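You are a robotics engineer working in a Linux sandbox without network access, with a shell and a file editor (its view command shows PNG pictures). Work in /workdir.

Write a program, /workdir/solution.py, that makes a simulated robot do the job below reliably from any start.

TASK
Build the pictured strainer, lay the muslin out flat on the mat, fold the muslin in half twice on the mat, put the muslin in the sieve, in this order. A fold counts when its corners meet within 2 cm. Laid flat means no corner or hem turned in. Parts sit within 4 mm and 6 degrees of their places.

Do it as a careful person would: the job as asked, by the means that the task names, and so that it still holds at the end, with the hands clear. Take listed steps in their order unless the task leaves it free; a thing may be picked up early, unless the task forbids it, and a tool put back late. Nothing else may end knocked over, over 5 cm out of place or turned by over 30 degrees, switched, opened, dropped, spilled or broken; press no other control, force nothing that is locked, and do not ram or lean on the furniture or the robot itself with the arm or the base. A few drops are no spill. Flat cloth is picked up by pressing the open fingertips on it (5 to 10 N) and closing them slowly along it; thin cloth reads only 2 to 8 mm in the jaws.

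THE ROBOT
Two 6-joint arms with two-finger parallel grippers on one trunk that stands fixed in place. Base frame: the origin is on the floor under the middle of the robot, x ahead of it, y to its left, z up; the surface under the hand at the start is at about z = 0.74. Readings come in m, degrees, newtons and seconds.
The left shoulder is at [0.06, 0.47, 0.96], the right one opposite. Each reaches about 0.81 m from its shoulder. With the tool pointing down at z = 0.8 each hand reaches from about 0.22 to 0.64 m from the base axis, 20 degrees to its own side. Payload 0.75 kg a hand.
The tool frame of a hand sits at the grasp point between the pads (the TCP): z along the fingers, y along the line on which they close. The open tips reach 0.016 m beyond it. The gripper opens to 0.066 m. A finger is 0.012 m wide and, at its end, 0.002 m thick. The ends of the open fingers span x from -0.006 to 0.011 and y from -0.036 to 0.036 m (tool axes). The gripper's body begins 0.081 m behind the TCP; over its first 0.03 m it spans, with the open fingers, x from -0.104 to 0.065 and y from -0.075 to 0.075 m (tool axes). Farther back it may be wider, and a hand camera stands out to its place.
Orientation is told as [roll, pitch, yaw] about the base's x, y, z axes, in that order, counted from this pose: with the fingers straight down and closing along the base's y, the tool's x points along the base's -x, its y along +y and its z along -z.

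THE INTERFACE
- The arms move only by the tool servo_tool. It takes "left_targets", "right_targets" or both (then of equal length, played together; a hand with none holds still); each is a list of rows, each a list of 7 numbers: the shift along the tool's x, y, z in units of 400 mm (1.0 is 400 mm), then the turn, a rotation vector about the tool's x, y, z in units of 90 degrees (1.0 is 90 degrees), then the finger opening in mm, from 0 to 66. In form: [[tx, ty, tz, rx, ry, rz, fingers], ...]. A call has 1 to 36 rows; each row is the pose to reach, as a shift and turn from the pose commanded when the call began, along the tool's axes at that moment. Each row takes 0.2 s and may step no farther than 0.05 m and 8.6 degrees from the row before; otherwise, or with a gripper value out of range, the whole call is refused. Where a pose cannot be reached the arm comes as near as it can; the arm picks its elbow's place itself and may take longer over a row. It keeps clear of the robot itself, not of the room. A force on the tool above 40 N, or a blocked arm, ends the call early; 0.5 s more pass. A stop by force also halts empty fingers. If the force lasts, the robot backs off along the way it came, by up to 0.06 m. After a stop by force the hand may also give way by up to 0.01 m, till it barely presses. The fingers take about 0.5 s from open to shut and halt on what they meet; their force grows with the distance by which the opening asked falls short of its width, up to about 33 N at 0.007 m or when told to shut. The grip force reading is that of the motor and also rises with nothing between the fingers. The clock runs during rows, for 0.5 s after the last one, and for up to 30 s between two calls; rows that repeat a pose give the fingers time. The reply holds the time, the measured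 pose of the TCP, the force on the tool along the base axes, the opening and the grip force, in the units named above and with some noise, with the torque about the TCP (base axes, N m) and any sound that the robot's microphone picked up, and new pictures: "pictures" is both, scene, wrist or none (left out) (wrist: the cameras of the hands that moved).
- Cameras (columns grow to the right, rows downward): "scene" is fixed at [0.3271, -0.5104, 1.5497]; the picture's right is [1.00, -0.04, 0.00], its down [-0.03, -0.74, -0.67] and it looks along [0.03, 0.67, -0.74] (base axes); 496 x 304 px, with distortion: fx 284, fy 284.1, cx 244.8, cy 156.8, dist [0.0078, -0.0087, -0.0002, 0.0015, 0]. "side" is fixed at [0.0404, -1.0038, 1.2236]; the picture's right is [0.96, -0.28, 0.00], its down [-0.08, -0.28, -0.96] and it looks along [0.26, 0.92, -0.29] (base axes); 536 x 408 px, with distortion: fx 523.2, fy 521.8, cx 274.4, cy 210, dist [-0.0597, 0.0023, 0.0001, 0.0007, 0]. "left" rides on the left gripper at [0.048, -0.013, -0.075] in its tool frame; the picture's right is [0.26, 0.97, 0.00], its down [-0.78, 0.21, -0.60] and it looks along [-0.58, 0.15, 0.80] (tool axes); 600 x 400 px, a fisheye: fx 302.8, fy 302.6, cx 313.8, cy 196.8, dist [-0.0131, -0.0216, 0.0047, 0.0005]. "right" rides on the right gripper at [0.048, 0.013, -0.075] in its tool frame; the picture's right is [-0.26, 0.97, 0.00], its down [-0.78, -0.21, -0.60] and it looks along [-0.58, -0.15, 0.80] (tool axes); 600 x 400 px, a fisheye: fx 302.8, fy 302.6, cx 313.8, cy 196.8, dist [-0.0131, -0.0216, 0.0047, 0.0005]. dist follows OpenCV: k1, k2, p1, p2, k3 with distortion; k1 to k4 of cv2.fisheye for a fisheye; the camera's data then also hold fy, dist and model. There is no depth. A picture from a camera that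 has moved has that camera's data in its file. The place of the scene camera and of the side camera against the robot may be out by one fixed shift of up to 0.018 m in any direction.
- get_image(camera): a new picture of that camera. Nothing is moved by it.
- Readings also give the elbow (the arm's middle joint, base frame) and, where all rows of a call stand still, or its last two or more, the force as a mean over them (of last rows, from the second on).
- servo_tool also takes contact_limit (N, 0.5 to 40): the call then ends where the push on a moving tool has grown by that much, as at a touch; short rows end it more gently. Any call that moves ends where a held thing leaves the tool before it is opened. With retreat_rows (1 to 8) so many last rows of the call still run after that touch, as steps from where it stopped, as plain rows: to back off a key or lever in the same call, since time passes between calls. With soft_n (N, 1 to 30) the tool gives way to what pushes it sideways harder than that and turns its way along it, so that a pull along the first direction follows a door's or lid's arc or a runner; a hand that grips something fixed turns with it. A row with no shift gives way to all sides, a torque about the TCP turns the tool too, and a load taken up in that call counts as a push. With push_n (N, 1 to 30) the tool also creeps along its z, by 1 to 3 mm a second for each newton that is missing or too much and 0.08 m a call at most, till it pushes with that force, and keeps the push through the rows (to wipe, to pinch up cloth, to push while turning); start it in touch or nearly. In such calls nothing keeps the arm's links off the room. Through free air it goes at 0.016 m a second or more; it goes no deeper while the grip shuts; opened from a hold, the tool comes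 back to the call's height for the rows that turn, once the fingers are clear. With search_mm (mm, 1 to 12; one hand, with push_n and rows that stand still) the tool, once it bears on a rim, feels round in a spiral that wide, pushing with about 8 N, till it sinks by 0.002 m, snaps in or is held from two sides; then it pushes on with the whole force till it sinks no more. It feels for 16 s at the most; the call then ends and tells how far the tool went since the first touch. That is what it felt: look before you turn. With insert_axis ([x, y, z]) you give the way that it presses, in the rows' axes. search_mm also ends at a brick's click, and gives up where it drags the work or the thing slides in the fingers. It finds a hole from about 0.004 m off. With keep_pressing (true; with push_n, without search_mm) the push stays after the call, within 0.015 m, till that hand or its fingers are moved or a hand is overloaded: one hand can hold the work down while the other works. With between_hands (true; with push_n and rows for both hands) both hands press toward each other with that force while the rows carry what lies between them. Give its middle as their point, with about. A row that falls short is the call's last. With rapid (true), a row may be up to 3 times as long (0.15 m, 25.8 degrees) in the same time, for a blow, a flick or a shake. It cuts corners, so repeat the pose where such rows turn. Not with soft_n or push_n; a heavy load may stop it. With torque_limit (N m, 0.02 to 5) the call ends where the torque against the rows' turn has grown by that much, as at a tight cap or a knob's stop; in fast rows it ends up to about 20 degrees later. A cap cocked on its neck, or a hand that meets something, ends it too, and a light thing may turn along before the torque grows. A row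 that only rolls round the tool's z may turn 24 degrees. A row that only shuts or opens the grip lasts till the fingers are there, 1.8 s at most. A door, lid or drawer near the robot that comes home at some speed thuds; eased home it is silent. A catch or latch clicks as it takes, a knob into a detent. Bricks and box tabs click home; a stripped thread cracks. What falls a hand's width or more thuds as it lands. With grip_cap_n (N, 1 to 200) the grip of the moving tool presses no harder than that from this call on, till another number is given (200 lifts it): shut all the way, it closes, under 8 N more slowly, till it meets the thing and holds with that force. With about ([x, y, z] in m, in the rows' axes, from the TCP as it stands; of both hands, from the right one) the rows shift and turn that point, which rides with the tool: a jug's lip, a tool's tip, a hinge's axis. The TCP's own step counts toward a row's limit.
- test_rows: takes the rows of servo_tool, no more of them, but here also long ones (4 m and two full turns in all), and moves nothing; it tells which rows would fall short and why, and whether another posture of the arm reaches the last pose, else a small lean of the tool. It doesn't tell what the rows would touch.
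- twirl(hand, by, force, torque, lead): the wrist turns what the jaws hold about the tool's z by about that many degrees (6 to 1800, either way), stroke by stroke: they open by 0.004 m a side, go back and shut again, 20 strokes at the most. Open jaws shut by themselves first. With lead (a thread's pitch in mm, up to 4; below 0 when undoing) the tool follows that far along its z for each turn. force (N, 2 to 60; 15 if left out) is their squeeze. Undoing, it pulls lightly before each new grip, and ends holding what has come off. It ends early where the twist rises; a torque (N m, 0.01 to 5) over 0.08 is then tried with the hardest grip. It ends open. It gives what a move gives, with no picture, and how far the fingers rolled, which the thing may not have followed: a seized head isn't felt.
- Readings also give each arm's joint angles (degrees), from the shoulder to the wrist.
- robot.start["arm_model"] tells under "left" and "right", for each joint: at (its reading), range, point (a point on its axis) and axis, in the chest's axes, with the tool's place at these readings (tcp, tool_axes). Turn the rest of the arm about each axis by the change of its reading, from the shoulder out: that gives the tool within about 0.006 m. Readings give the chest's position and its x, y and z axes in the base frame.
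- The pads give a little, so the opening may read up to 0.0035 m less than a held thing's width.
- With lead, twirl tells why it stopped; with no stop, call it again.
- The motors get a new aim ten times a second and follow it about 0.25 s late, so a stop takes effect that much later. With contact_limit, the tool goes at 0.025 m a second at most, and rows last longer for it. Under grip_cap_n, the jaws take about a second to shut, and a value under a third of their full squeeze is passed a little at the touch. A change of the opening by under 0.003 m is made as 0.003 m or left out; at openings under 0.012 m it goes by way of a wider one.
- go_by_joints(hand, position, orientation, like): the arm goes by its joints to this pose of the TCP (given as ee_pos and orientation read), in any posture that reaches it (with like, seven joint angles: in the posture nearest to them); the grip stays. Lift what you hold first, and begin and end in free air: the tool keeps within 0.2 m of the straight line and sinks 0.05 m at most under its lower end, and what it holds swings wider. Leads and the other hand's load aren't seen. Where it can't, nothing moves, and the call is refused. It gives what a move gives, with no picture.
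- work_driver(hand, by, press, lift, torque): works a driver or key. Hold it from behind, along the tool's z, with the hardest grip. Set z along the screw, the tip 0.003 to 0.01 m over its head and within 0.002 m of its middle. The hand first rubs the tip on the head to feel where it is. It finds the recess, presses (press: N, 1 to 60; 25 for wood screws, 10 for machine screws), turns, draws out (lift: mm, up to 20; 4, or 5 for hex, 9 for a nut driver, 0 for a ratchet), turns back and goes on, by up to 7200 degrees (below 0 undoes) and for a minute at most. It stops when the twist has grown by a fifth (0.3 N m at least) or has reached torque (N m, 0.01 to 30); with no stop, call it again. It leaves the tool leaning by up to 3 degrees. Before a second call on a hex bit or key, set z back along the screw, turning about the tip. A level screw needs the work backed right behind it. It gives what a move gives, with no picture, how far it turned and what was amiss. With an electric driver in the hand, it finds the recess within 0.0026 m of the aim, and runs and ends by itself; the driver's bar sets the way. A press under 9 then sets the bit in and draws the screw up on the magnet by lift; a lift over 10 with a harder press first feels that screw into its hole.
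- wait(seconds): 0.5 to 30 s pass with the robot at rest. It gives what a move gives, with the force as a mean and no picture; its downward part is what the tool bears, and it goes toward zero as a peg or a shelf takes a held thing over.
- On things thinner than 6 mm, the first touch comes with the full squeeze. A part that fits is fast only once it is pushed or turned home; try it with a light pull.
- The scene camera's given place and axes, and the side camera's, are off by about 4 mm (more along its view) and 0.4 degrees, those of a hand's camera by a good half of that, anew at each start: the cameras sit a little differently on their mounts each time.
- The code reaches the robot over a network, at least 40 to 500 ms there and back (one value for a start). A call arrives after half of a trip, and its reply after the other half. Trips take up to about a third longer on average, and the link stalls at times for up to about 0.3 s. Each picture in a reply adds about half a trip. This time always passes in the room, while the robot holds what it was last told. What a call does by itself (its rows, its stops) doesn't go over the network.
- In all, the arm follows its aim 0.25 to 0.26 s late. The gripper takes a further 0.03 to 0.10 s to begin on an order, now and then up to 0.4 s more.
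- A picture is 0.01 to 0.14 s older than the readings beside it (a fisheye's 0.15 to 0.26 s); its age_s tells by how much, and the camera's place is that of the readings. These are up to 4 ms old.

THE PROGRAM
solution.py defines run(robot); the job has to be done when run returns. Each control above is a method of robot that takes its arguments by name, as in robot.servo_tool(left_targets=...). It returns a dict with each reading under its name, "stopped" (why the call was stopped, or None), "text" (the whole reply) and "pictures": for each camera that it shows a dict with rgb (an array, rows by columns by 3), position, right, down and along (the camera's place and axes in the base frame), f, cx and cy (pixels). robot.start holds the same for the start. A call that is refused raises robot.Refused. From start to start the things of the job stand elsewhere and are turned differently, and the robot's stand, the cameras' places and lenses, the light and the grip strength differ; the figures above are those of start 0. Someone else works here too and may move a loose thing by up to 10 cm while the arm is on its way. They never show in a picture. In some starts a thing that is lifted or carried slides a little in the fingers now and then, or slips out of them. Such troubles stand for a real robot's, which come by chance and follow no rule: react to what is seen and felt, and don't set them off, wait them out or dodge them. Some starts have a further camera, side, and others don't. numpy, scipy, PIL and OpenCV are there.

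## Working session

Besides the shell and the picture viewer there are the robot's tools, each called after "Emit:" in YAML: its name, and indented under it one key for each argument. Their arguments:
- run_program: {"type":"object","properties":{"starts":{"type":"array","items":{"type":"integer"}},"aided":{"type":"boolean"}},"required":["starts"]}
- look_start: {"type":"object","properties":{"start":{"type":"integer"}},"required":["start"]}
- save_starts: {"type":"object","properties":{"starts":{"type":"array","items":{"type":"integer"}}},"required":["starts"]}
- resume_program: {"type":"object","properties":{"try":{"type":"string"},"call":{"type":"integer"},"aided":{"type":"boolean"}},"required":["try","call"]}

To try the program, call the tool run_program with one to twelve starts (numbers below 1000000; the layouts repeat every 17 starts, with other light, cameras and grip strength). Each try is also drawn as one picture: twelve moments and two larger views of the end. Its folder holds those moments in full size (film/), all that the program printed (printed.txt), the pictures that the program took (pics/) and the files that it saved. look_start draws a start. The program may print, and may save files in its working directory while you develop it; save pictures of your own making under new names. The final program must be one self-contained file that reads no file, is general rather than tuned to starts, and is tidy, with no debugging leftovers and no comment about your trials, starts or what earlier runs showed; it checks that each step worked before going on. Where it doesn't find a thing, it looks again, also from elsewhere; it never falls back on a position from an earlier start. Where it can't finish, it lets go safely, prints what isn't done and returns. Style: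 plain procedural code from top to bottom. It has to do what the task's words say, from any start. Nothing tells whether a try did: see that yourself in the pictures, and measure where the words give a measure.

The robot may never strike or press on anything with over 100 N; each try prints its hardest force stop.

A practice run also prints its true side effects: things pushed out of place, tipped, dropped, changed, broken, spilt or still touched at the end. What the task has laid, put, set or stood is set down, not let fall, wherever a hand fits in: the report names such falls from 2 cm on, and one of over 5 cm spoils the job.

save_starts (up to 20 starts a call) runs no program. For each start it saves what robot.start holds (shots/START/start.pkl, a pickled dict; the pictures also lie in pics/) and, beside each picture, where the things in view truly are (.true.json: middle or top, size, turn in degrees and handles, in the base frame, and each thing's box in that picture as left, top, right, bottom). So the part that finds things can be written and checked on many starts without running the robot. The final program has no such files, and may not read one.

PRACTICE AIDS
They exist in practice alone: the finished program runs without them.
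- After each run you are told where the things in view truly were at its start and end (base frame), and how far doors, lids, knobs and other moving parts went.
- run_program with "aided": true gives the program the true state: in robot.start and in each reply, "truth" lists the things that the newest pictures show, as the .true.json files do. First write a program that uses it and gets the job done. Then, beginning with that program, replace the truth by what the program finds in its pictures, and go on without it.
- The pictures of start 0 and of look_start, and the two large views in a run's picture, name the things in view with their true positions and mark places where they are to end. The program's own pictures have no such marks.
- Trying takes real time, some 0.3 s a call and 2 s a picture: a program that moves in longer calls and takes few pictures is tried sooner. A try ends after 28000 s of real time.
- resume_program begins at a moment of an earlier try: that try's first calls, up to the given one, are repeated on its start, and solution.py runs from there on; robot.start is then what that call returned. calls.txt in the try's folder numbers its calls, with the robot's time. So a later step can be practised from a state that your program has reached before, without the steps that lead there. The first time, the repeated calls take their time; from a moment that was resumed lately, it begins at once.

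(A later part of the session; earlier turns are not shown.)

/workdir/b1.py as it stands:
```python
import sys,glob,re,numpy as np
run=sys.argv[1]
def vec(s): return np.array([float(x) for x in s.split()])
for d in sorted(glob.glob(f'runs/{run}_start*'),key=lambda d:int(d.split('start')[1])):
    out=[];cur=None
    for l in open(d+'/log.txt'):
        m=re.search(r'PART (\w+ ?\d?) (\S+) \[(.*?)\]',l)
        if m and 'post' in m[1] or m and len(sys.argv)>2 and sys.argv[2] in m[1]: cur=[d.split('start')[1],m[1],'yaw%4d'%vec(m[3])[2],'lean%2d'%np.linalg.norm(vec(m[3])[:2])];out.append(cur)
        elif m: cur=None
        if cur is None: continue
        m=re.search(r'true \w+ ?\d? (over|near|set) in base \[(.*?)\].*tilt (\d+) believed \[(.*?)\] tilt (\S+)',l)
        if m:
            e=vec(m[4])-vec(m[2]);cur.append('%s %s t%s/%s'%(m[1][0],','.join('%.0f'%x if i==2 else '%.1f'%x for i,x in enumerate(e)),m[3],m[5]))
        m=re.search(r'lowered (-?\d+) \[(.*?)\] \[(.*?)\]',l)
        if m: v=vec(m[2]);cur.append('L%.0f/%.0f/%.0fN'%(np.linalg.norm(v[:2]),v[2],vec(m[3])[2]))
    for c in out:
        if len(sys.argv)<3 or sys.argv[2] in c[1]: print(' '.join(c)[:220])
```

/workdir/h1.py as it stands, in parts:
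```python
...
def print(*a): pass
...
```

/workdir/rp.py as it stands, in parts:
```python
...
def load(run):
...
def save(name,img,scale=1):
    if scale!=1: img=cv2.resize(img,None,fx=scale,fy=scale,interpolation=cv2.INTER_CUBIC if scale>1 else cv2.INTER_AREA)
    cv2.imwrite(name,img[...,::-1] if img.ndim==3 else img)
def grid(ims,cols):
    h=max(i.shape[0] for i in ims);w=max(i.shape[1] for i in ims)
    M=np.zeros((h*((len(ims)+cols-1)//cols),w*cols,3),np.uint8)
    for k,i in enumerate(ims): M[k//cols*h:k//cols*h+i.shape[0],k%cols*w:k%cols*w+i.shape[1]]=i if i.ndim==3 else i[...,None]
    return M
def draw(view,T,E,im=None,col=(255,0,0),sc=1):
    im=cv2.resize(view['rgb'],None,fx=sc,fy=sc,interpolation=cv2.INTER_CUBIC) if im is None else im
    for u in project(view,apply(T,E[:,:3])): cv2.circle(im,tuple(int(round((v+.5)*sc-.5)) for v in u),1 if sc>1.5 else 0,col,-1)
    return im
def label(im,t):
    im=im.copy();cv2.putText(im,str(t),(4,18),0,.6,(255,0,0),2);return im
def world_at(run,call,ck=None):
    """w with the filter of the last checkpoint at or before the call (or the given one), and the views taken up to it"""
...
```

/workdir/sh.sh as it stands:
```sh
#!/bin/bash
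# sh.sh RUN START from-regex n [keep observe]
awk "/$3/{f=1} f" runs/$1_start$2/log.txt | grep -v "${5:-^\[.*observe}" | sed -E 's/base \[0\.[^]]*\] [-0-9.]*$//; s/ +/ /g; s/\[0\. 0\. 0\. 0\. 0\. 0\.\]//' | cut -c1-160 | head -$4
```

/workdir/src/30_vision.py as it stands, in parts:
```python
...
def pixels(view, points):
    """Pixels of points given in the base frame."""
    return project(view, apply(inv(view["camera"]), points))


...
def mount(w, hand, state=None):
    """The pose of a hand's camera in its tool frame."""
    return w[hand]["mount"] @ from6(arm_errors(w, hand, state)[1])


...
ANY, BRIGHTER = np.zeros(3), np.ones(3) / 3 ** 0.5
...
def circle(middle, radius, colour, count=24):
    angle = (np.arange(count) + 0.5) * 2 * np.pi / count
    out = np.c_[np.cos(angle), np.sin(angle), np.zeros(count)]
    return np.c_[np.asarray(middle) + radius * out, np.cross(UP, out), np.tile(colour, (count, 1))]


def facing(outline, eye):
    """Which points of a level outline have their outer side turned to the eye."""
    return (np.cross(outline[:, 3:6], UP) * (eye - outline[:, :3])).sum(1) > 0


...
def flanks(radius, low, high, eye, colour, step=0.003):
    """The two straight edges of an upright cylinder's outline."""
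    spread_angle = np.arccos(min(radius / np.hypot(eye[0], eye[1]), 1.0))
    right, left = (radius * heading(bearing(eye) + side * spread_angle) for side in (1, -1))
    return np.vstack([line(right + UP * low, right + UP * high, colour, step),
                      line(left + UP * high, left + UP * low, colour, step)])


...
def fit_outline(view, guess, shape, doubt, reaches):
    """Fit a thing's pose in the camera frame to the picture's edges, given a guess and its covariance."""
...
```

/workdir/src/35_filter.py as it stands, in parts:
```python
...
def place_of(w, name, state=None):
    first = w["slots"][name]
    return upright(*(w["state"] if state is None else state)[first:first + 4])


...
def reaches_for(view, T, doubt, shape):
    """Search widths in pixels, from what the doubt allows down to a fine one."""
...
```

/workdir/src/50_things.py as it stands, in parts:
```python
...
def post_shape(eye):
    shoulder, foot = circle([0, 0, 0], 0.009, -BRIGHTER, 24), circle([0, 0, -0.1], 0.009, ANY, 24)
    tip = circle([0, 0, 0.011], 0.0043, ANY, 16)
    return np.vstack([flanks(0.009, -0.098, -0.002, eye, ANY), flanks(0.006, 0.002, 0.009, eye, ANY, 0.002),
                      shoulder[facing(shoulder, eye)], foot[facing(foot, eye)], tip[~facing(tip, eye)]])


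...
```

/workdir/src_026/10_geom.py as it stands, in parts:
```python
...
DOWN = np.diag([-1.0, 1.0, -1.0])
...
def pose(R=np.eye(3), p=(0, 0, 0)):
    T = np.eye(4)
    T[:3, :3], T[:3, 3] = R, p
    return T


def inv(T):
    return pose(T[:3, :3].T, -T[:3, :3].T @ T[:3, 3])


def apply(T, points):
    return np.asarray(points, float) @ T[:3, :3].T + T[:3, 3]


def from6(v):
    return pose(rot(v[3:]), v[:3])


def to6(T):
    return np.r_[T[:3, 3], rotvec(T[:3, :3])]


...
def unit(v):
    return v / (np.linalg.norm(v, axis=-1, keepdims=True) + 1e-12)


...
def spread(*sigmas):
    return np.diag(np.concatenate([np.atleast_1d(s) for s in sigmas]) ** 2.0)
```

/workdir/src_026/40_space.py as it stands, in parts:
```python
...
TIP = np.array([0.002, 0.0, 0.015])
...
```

View /workdir/v/a.png

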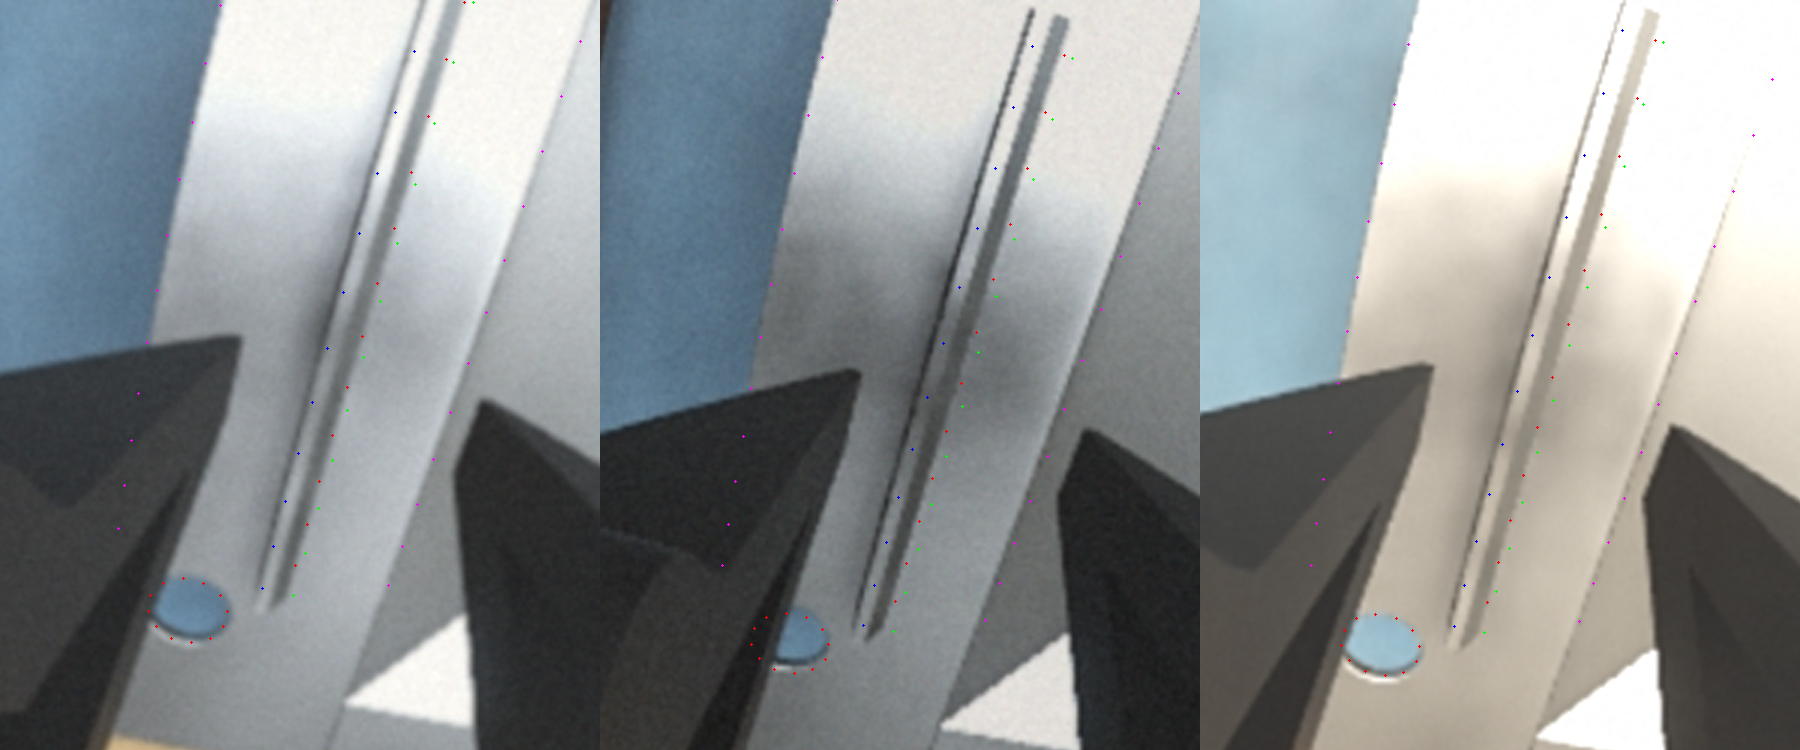

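```bash
cd /workdir && grep -h "in hand post" runs/028_start{0,5,14}/log.txt | sed -E 's/ +/ /g' | cut -c1-130 | head -12; python3 - <<'EOF'
from rp import *
ims=[]
for st,name,nth in ((0,'post 2',0),(5,'post 4',0),(14,'post 2',0),(14,'post 1',0),(7,'post 2',0),(3,'post 1',0)):
    run=f'runs/028_start{st}'
    ks=[int(l[1:4]) for l in open(run+'/log.txt') if 'in hand '+name in l];k=ks[0]-1
    w,V,L=world_at(run,k)
    v=V[k,'left'];r=L[k][2]
    held=pose(DOWN,[.003,0,-.011+0])
    Tc=inv(mount(w,'left'))@pose(DOWN,[.003,0,-.011])
    im=cv2.resize(v['rgb'],None,fx=4,fy=4,interpolation=cv2.INTER_CUBIC)
    im=draw(v,Tc,post_shape(inv(Tc)[:3,3]),im,(255,0,0),4)
    ims.append(label(im[300:900,900:1500],st))
save('v/a.png',grid(ims,3))
EOF
```

```text
[ 58 183.8] in hand post 2 45 0.83 [0. 0. 0. 0. 0. 0.] [-0.6 1.3 0.4 0.6 0.3 0.1] 0.0164
[ 59 187.1] in hand post 2 49 0.8 [ 0. 0. 0.006 -0.0873 0. 0. ] [-0.5 -0.3 12.1 -0.4 -1.8 0. ] 0.0164
[ 77 226.4] in hand post 1 54 0.96 [0. 0. 0. 0. 0. 0.] [ 0.4 1. -0.6 0.5 -0.5 0.2] 0.0165
[ 78 229.1] in hand post 1 52 0.93 [0. 0. 0. 0. 0. 0.] [ 0.6 -0.1 -0.9 -0.1 -0.2 -0. ] 0.0165
[ 95 268.3] in hand post 4 46 0.9 [0. 0. 0. 0. 0. 0.] [-0.3 1. 0.2 0.5 0.6 0.1] 0.0165
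[ 96 271.9] in hand post 4 43 0.81 [ 0. 0. 0. 0. -0.1047 0. ] [ 0.4 0.4 -0.6 0.2 -0.8 0.1] 0.0165
[108 299.8] in hand post 3 53 0.96 [0. 0. 0. 0. 0. 0.] [ 0.2 -0. -0.1 0.1 0.1 -0. ] 0.0165
[109 301.7] in hand post 3 52 0.95 [0. 0. 0. 0. 0. 0.] [ 0.1 -0. -0.2 -0. -0.1 -0. ] 0.0165
[ 45 166.0] in hand post 1 50 0.89 [0. 0. 0. 0. 0. 0.] [-1.1 -0.1 1.1 0.5 0.5 -0. ] 0.0166
[ 46 168.6] in hand post 1 46 0.82 [0. 0. 0. 0. 0. 0.] [-0.7 0.3 1. 0.3 0. 0. ] 0.0166
[ 62 204.1] in hand post 2 53 0.96 [0. 0. 0. 0. 0. 0.] [ 0.7 -0.5 -2. 0.1 -0.7 -0.1] 0.0166
[ 63 206.9] in hand post 2 51 0.94 [0. 0. 0. 0. 0. 0.] [ 0.2 -0. -0.2 0. -0.1 -0. ] 0.0166
```

View /workdir/v/a.png

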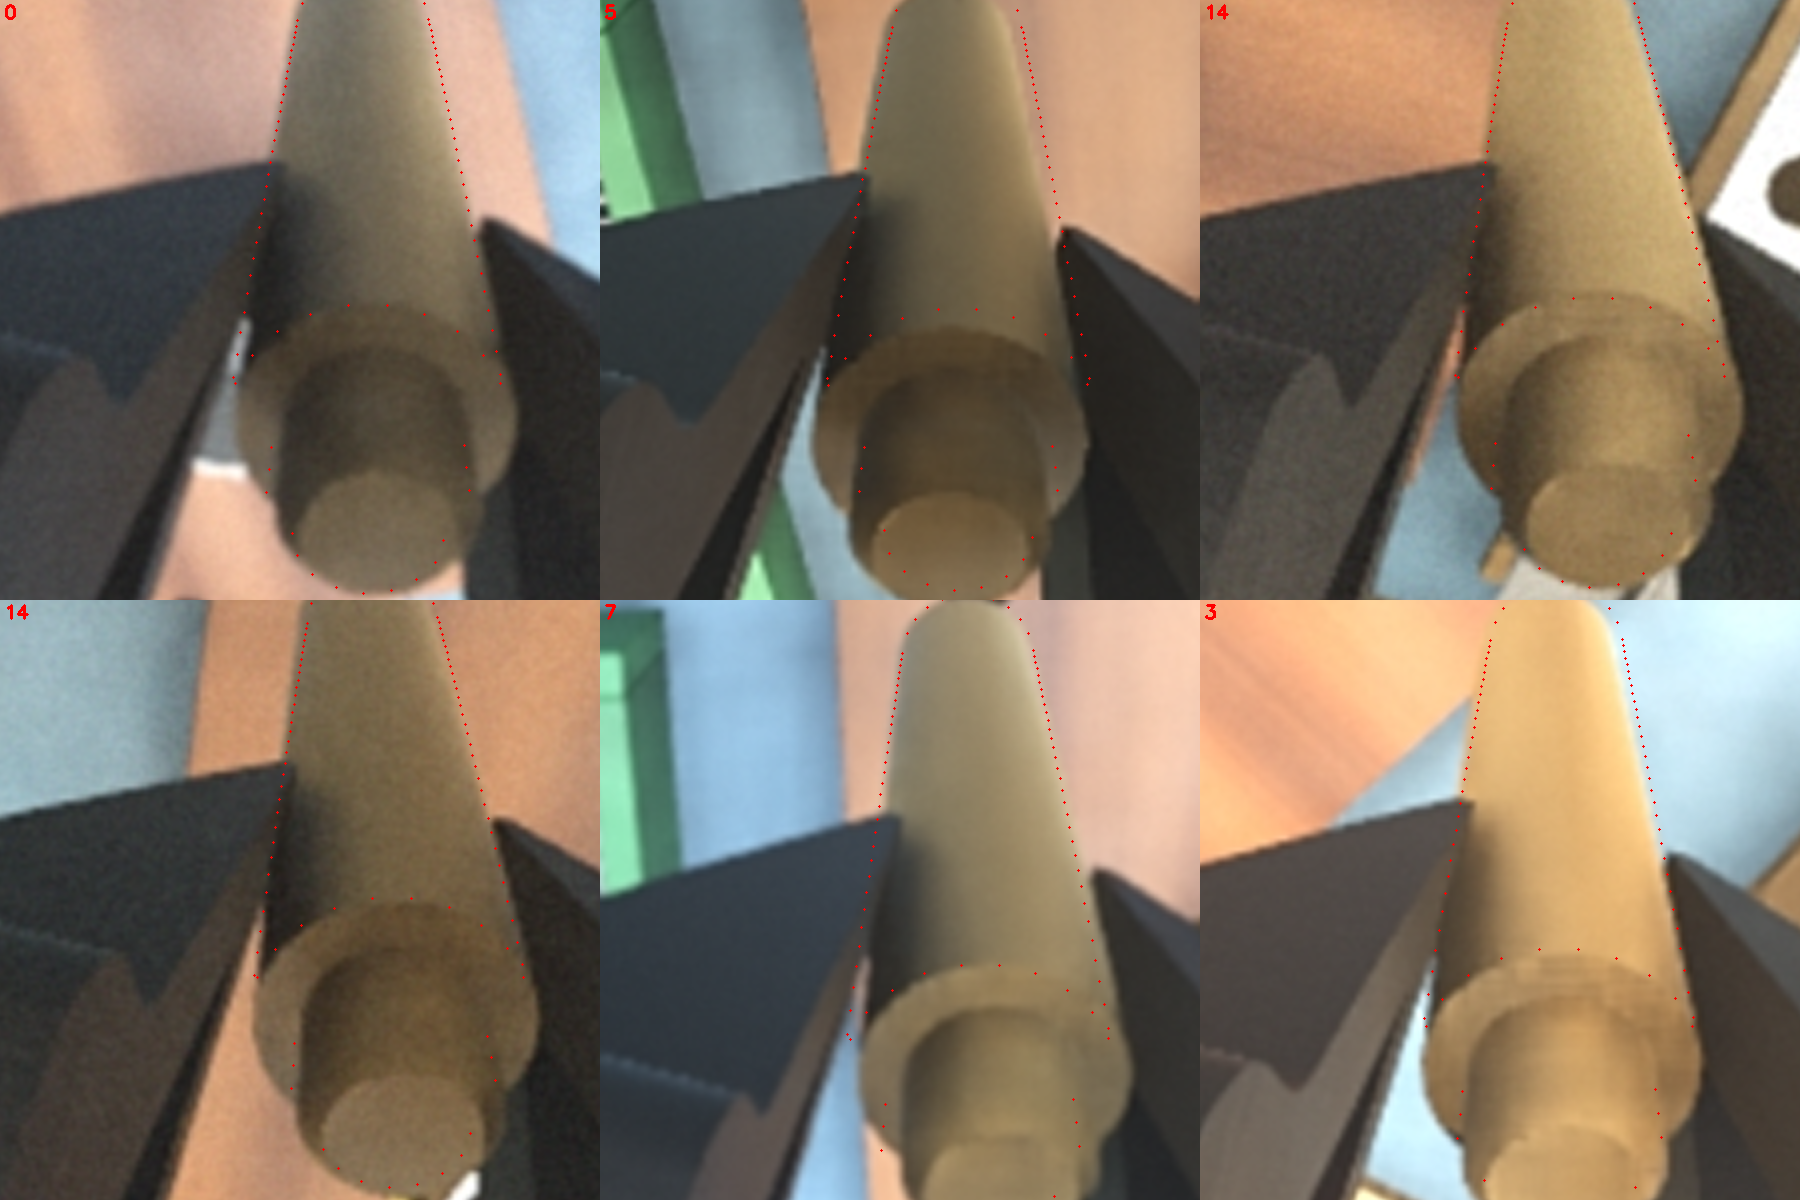

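```bash
cd /workdir && cat > h2.py <<'EOF'
from rp import *
import re
D=[]
for run in sorted(glob.glob('runs/028_start*')):
    lines=open(run+'/log.txt').read().split('\n');ev=[];part=None
    for i,l in enumerate(lines):
        m=re.search(r'PART (\w+ ?\d?) (\S+) \[(.*?)\] \[(.*?)\]',l)
        if m: part=(m[1].strip(),np.array(m[3].split(),float),np.array(m[4].split(),float),int(l[1:4]));n=0
        if 'in hand' in l and float(l.split()[-1])>0.0002:
            n+=1
            if n<=2: ev.append((int(l[1:4])-1,part))
    w,V,L=world_at(run,ev[-1][0])
    for k,part in ev:
        if (k,'left') not in V: continue
        v=V[k,'left'];D.append(dict(run=run[-2:],k=k,name=part[0],turn=part[1],grip=part[2],view={a:b for a,b in v.items() if a not in('smooth','truth')},mount=mount(w,'left'),truth=v['truth']))
pickle.dump(D,open('/tmp/inhand.pkl','wb'));print(len(D))
EOF
python3 h2.py
cat > h3.py <<'EOF'
from rp import *
D=pickle.load(open('/tmp/inhand.pkl','rb'))
def post_shape(eye):
    shoulder, foot = circle([0, 0, 0], 0.009, ANY, 36), circle([0, 0, -0.1], 0.009, ANY, 24)
    root, neck = circle([0, 0, 0], 0.006, ANY, 24), circle([0, 0, 0.009], 0.006, ANY, 24)
    beside = shoulder[:, :2] @ unit(eye[:2]) > -0.005
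    return np.vstack([flanks(0.009, -0.098, -0.002, eye, ANY), flanks(0.006, 0.002, 0.009, eye, ANY, 0.002),
                      shoulder[beside], foot[facing(foot, eye)], root[facing(root, eye)], circle([0, 0, 0.011], RT, ANY, 24)])
def fit(view,M,guess,shape,slips,pen):
    to_camera=inv(M);best=(0,None)
    for slip in slips:
        held = pose(p=TIP / 2) @ from6(slip) @ pose(p=-TIP / 2) @ guess
        G = np.stack([to6(inv(held) @ from6(d * 1e-6) @ held) / 1e-6 for d in np.eye(6)], 1)
        doubt = G @ HD @ G.T
        f = fit_outline(view, to_camera @ held, shape, doubt, reaches_for(view, to_camera @ held, doubt, shape))
        best=max(best,(f['hits']*f['share']*(pen if slip.any() else 1),f),key=lambda b:b[0])
    return best[1]
for d in D: d['view']['smooth']=cv2.GaussianBlur(d['view']['rgb'].astype(np.float32),(0,0),.7)
P=[d for d in D if 'post' in d['name'] and np.linalg.norm(d['turn'][:2])<1]
if __name__=='__main__':
  HD=spread([0.0015, 0.001, 0.002], np.radians([2.0, 2.0, 1.5]))
  for RT in (.0043,.0047):
    E=[]
    for d in P:
        g=pose(DOWN,[.003,0,-.011]);f=fit(d['view'],d['mount'],g,post_shape,[np.zeros(6)],1);h=d['mount']@f['pose']
        E.append(np.r_[(h[:3,3]-g[:3,3])*1e3,(apply(h,[0,0,-.1])-apply(g,[0,0,-.1]))[:2]*1e3,f['hits'],f['share']])
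    E=np.array(E);print(RT,len(E),'\n mean',E.mean(0),'\n sd',E.std(0),'\n min',E.min(0),'\n max',E.max(0))
EOF
python3 h3.py
```

```text
198
0.0043 94 
 mean [ 0.1903  0.3889 -0.3246 -0.7106 -0.2324 58.5532  0.8939] 
 sd [0.8481 0.4791 1.4086 1.4105 0.6323 6.8999 0.0584] 
 min [-1.5566 -0.5006 -4.0657 -4.9019 -1.4181 45.      0.6618] 
 max [ 1.9693  1.5309  2.3788  1.366   1.4106 72.      0.9844]
0.0047 94 
 mean [-0.0074  0.442   0.0724 -0.7133 -0.2315 57.6064  0.8871] 
 sd [0.8165 0.5387 1.4139 1.3726 0.6338 6.535  0.0632] 
 min [-1.6956 -0.5312 -3.8114 -4.6765 -1.4158 38.      0.5672] 
 max [ 1.7088  1.7463  2.8878  1.4328  1.388  71.      0.9706]
```

```bash
cd /workdir && python3 b1.py 028 can; python3 b1.py 028 dish;  python3 b1.py 028 sieve | head -5; ./sh.sh 028 3 'PART can' 48 xxx | tail -38 | cut -c1-110
```

```text
0 can yaw -60 lean 0 o 1.6,0.1,0 t1/0.2 n 1.0,-2.0,1 t1/1.5 L1/2/12N L1/2/16N s 0.8,-0.3,0 t0/0.0
2 can yaw  30 lean 0 o -1.4,0.0,1 t1/0.1 n -0.3,0.5,0 t1/0.9 L1/2/9N L2/1/16N s -0.2,0.3,0 t0/0.0
3 can yaw  30 lean 0 o -1.6,-0.5,-0 t0/0.3 n -0.8,-0.8,0 t1/2.0 L1/-0/2N L1/-1/6N
3 can yaw -30 lean 0
5 can yaw -60 lean 0 o 1.2,1.3,0 t0/0.1 n -0.5,-0.6,1 t0/0.8 L1/2/13N L2/2/16N s 0.3,0.3,0 t0/0.0
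7 can yaw  30 lean 0 o -1.1,0.7,-0 t0/0.3 n 1.0,-0.3,1 t1/0.8 L2/2/12N L2/2/6N s 0.0,-0.1,0 t0/0.0
8 can yaw  30 lean 0 o -1.7,2.4,1 t1/0.1 n 0.5,-0.7,1 t0/0.6 L1/1/6N L3/1/11N s -1.0,0.4,0 t0/0.0
10 can yaw  30 lean 0 o 0.2,1.6,0 t0/0.2 n 1.2,-0.2,1 t1/0.6 L1/3/9N s -0.1,0.1,0 t0/0.0
11 can yaw -30 lean 0 o -0.1,1.1,1 t1/0.1 n 0.3,-1.9,1 t0/0.6 L1/3/9N s -0.5,-0.9,1 t0/0.0
13 can yaw  30 lean 0
13 can yaw -30 lean 0 o 0.9,1.7,-0 t1/0.2 n 0.6,-0.6,2 t1/0.4 L2/2/8N L3/2/12N s 0.2,0.2,1 t0/0.0
13 can yaw -30 lean 0 o -0.1,0.7,0 t0/0.1 n -1.1,-0.2,2 t2/1.8 L2/3/11N n -1.4,0.4,3 t2/0.7 L1/3/16N n -1.9,-0.7,2 t3/0.4 L1/3/12N n -0.9,0.0,2 t2/0.6 L0/3/4N s -0.3,-0.8,0 t0/0.0
14 can yaw  30 lean 0 o -0.2,0.7,0 t1/0.4 n 1.0,0.1,2 t1/0.7 L1/3/13N s -0.4,-0.3,0 t0/0.0
15 can yaw  30 lean 0 o -1.1,-0.6,0 t0/0.1 n 0.4,2.8,2 t1/0.6 L0/-1/-1N L0/-3/-2N s 0.0,1.4,2 t0/0.0
15 can yaw -30 lean 0 o -0.3,2.3,2 t0/0.1 n 0.2,-1.4,2 t1/0.4 L1/-2/-1N L0/-3/-1N
15 can yaw   0 lean 0 o -0.5,0.3,1 t0/0.4 n 1.3,-1.0,2 t1/0.8 L1/-2/-1N L2/-4/-1N s 0.4,-1.4,3 t0/0.0
16 can yaw  30 lean 0 o 1.8,1.6,-0 t0/0.2 n 2.4,0.7,2 t1/0.8 L2/4/8N n 3.1,0.5,2 t2/0.3 L1/3/16N n 2.5,1.6,3 t2/0.4 L2/3/14N s 0.2,0.0,0 t0/0.0
0 dish yaw -30 lean 0 o 1.0,1.5,1 t0/0.1 n 1.5,-0.8,2 t1/0.9 L1/5/-1N L2/2/18N s 0.9,-0.1,-0 t0/0.0
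2 dish yaw  30 lean 0 o -2.9,3.3,1 t1/0.1 n -0.1,0.5,2 t1/0.5 L0/5/-1N L2/1/17N s -0.7,0.7,1 t0/0.0
3 dish yaw -30 lean 0 o -0.5,1.6,1 t0/0.2 n 1.1,-0.0,-1 t2/0.4 L1/5/-1N L2/-2/2N s 0.0,0.4,-0 t0/0.0
5 dish yaw   0 lean 0 o -1.1,0.5,0 t0/0.4 n 1.3,0.2,1 t1/0.7 L1/4/-1N L1/-0/15N s 0.6,0.8,-0 t0/0.0
7 dish yaw   0 lean 0 o 0.4,4.1,-0 t0/0.1 n 1.2,-0.4,1 t1/1.0 L0/6/-1N L1/2/8N s 0.2,0.2,1 t0/0.0
8 dish yaw -30 lean 0 o 2.1,4.5,2 t1/0.1 n 0.5,0.1,1 t1/0.4 L1/5/0N L1/1/19N s 0.1,-0.7,0 t0/0.0
10 dish yaw -30 lean 0 o 1.8,2.8,1 t0/0.1 n 1.4,-0.3,2 t2/0.9 L0/5/-2N L1/2/21N s 0.5,0.1,0 t0/0.0
11 dish yaw -30 lean 0 o 1.5,4.3,0 t0/0.1 n 1.1,0.7,2 t1/0.6 L2/5/-1N L2/0/12N s -0.5,-0.1,1 t0/0.0
13 dish yaw -30 lean 0 o -0.1,2.5,1 t0/0.1 n -0.5,-0.5,1 t1/0.3 L1/5/-0N L2/1/11N s -0.5,0.6,0 t0/0.0
14 dish yaw -30 lean 0 o 0.7,2.8,1 t0/0.1 n -0.1,0.0,1 t1/0.2 L1/5/-1N L2/0/14N s 0.4,-0.1,0 t0/0.0
15 dish yaw   0 lean 0
15 dish yaw -30 lean 0
15 dish yaw -30 lean 0
15 dish yaw -30 lean 0
15 dish yaw -30 lean 0
16 dish yaw   0 lean 0 o 0.5,1.2,-0 t0/0.2 n 0.8,0.3,1 t0/0.3 L0/5/-0N L0/1/18N s 0.4,0.1,-0 t0/0.0
0 sieve yaw  -7 lean 0 o 1.0,-0.8,1 t0/0.1 n -3.0,-1.1,-9 t6/0.6 L2/4/-1N L3/-2/2N s -1.2,2.1,-4 t6/0.0
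0 sieve yaw  -1 lean 0 o -1.5,1.4,1 t5/0.1 n -1.9,0.9,1 t5/0.1 L2/6/6N L5/4/18N n -2.0,1.4,0 t2/0.1 L2/5/3N L5/4/15N n -0.6,1.4,0 t3/0.1 L1/5/4N L4/4/12N n -1.1,1.7,0 t3/0.1 L3/5/1N L5/4/14N s -0.8,1.6,-0 t5/0.0
0 sieve yaw  -2 lean 0 o -0.3,1.6,-0 t5/0.3 n -0.8,1.6,-0 t5/0.2 L0/4/1N L5/3/14N s -0.3,1.2,-1 t5/0.0
2 sieve yaw -98 lean 0 o -0.4,1.9,1 t1/0.2 n 0.3,1.7,1 t1/0.2 L1/3/-0N L1/-3/-2N
5 sieve yaw -87 lean 0 o -1.1,-3.0,-2 t0/0.3 n -0.9,-3.1,-2 t1/0.3 L1/1/-2N L0/-5/-2N
[ 39 135.2] true can near in base [-0.2 1. 25. ] yaw 0.175 tilt 1 believed [-1. 0.2 25. ] tilt 2.0 
[ 40 137.6] at entry [0.4296 0.1121 0.6095] [ 0.7 -0.3 -0.4]
[ 41 139.4] lowered -1 [ 0.7657 -0.0109 -0.0768] [0.9 0. 1.8]
[ 42 141.2] lowered -3 [ 1.0542 -0.1456 -0.5234] [-0.1 2. 5.7]
[ 45 144.8] observe base left True 92 1.0 0.7 [0.3145 0.3792 0.7561 1.3839]
[ 45 144.8] observe can left False 36 0.58 -1 [ 0.317 0.3797 0.7986 -0.0004]
[ 46 147.5] observe base left True 159 0.99 0.1 [0.3145 0.3793 0.7561 1.3831]
[ 46 147.5] observe can left False 49 0.61 -1 [ 0.317 0.3797 0.7986 -0.0004]
[ 47 151.3] observe base left True 130 0.98 0.5 [0.3148 0.3792 0.7561 1.383 ]
[ 47 151.3] observe can left False 47 0.59 -1 [ 0.317 0.3797 0.7986 -0.0004]
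[ 49 158.6] locate can 4 0 [0. 0. 0.7986 0. ]
[ 50 164.4] locate can 6 0 [0. 0. 0.7986 0. ]
[ 51 169.4] locate can 8 0 [0. 0. 0.7986 0. ]
[ 52 175.3] locate can 8 0 [0. 0. 0.7986 0. ]
[ 53 180.0] locate can 8 0 [0. 0. 0.7986 0. ]
[ 54 185.1] locate can 8 66 [0.4966 0.4459 0.7818 0. ]
[ 54 185.1] PART can -79.0 [ 0. -0. -30.] [-0.0115 -0.0239 -0.003 ]
[ 55 190.1] observe can left False 23 0.39 -1 [0.4966 0.4459 0.7818 0. ]
[ 58 199.1] locate can 4 0 [0. 0. 0.7818 0. ]
[ 59 205.0] locate can 6 0 [0. 0. 0.7818 0. ]
[ 60 210.7] locate can 8 0 [0. 0. 0.7818 0. ]
[ 61 216.5] locate can 8 0 [0. 0. 0.7818 0. ]
[ 62 221.2] locate can 8 0 [0. 0. 0.7818 0. ]
[ 63 226.3] locate can 8 0 [0. 0. 0.7818 0. ]
[ 64 232.2] locate can 8 0 [0. 0. 0.7818 0. ]
[ 65 236.3] locate can 8 0 [0. 0. 0.7818 0. ]
[ 66 242.7] locate can 8 0 [0. 0. 0.7818 0. ]
[ 67 250.9] locate can 8 0 [0. 0. 0.7818 0. ]
[ 68 256.5] locate can 7 0 [0. 0. 0.7818 0. ]
[ 69 260.8] locate can 7 0 [0. 0. 0.7818 0. ]
[ 70 267.3] locate can 7 0 [0. 0. 0.7818 0. ]
[ 71 274.6] locate can 7 46 [0.4915 0.4161 0.7791 0. ]
[ 71 274.6] GIVEUP no way to grip the can
[ 71 274.6] checkpoint post 4
[ 71 274.6] PART post 4 -79.0 [ 0. -0. 61.] [ 0.0014 0.0026 -0.011 ]
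[ 72 281.0] observe post 4 left True 62 0.63 3.3 [ 0.5028 0.6955 0.8605 -0. ]
[ 73 283.8] at grasp [ 0.8576 0.029 -0.4203] [0.4 0. 0.6]
[ 74 285.1] gripped 0.0165 32.8
```

```bash
cd /workdir && python3 - <<'EOF'
from rp import *
ims=[]
for st,ks in ((3,(44,45,46)),(13,None),(15,(24,27,28))):
    run=f'runs/028_start{st}'
    if ks is None:
        k=[int(l[1:4]) for l in open(run+'/log.txt') if 'PART can' in l][0];ks=(k,k+1,k+2)
    w,V,L=world_at(run,max(ks)+2,max(ks)+30 if st==3 else None)
    P=np.array([.317,.3797,.79]) if st==3 else place_of(w,'can')[:3,3] if st==13 else np.array([.56,.48,.77])
    for k in [k for k,h in V if k>=ks[0]][:4]:
        v=V[k,'left'];u=pixels(v,P)
        ims.append(label(cv2.resize(cv2.getRectSubPix(v['rgb'],(220,220),tuple(map(float,u))),(440,440),interpolation=cv2.INTER_CUBIC),f'{st} {k}'))
save('v/a.png',grid(ims,4))
EOF
./sh.sh 028 13 'PART can' 8 xxx | cut -c1-100
```

```text
[ 31 116.4] PART can -89.0 [ 0. -0. 30.] [ 0.015 -0.0219 -0.003 ]
[ 32 120.7] observe can left False 10 0.17 -1 [0.497 0.5771 0.7999 0. ]
[ 35 129.1] locate can 4 143 [ 0.5651 0.5713 0.7993 -0. ]
[ 35 129.1] PART can -89.0 [ 0. -0. -30.] [-0.0115 -0.0239 -0.003 ]
[ 36 133.0] observe can left True 58 0.97 0.9 [0.5643 0.5714 0.7998 0. ]
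[ 37 135.8] at grasp [-0.1836 0.0904 0.7407] [-0.2 0.2 -0.2]
[ 38 137.1] gripped 0.0024 27.2
[ 40 143.7] true can over in base [-1. -1. 60.] yaw 0.122 tilt 1 believed [-0.1 0.7 59.9] tilt 0.2 
```

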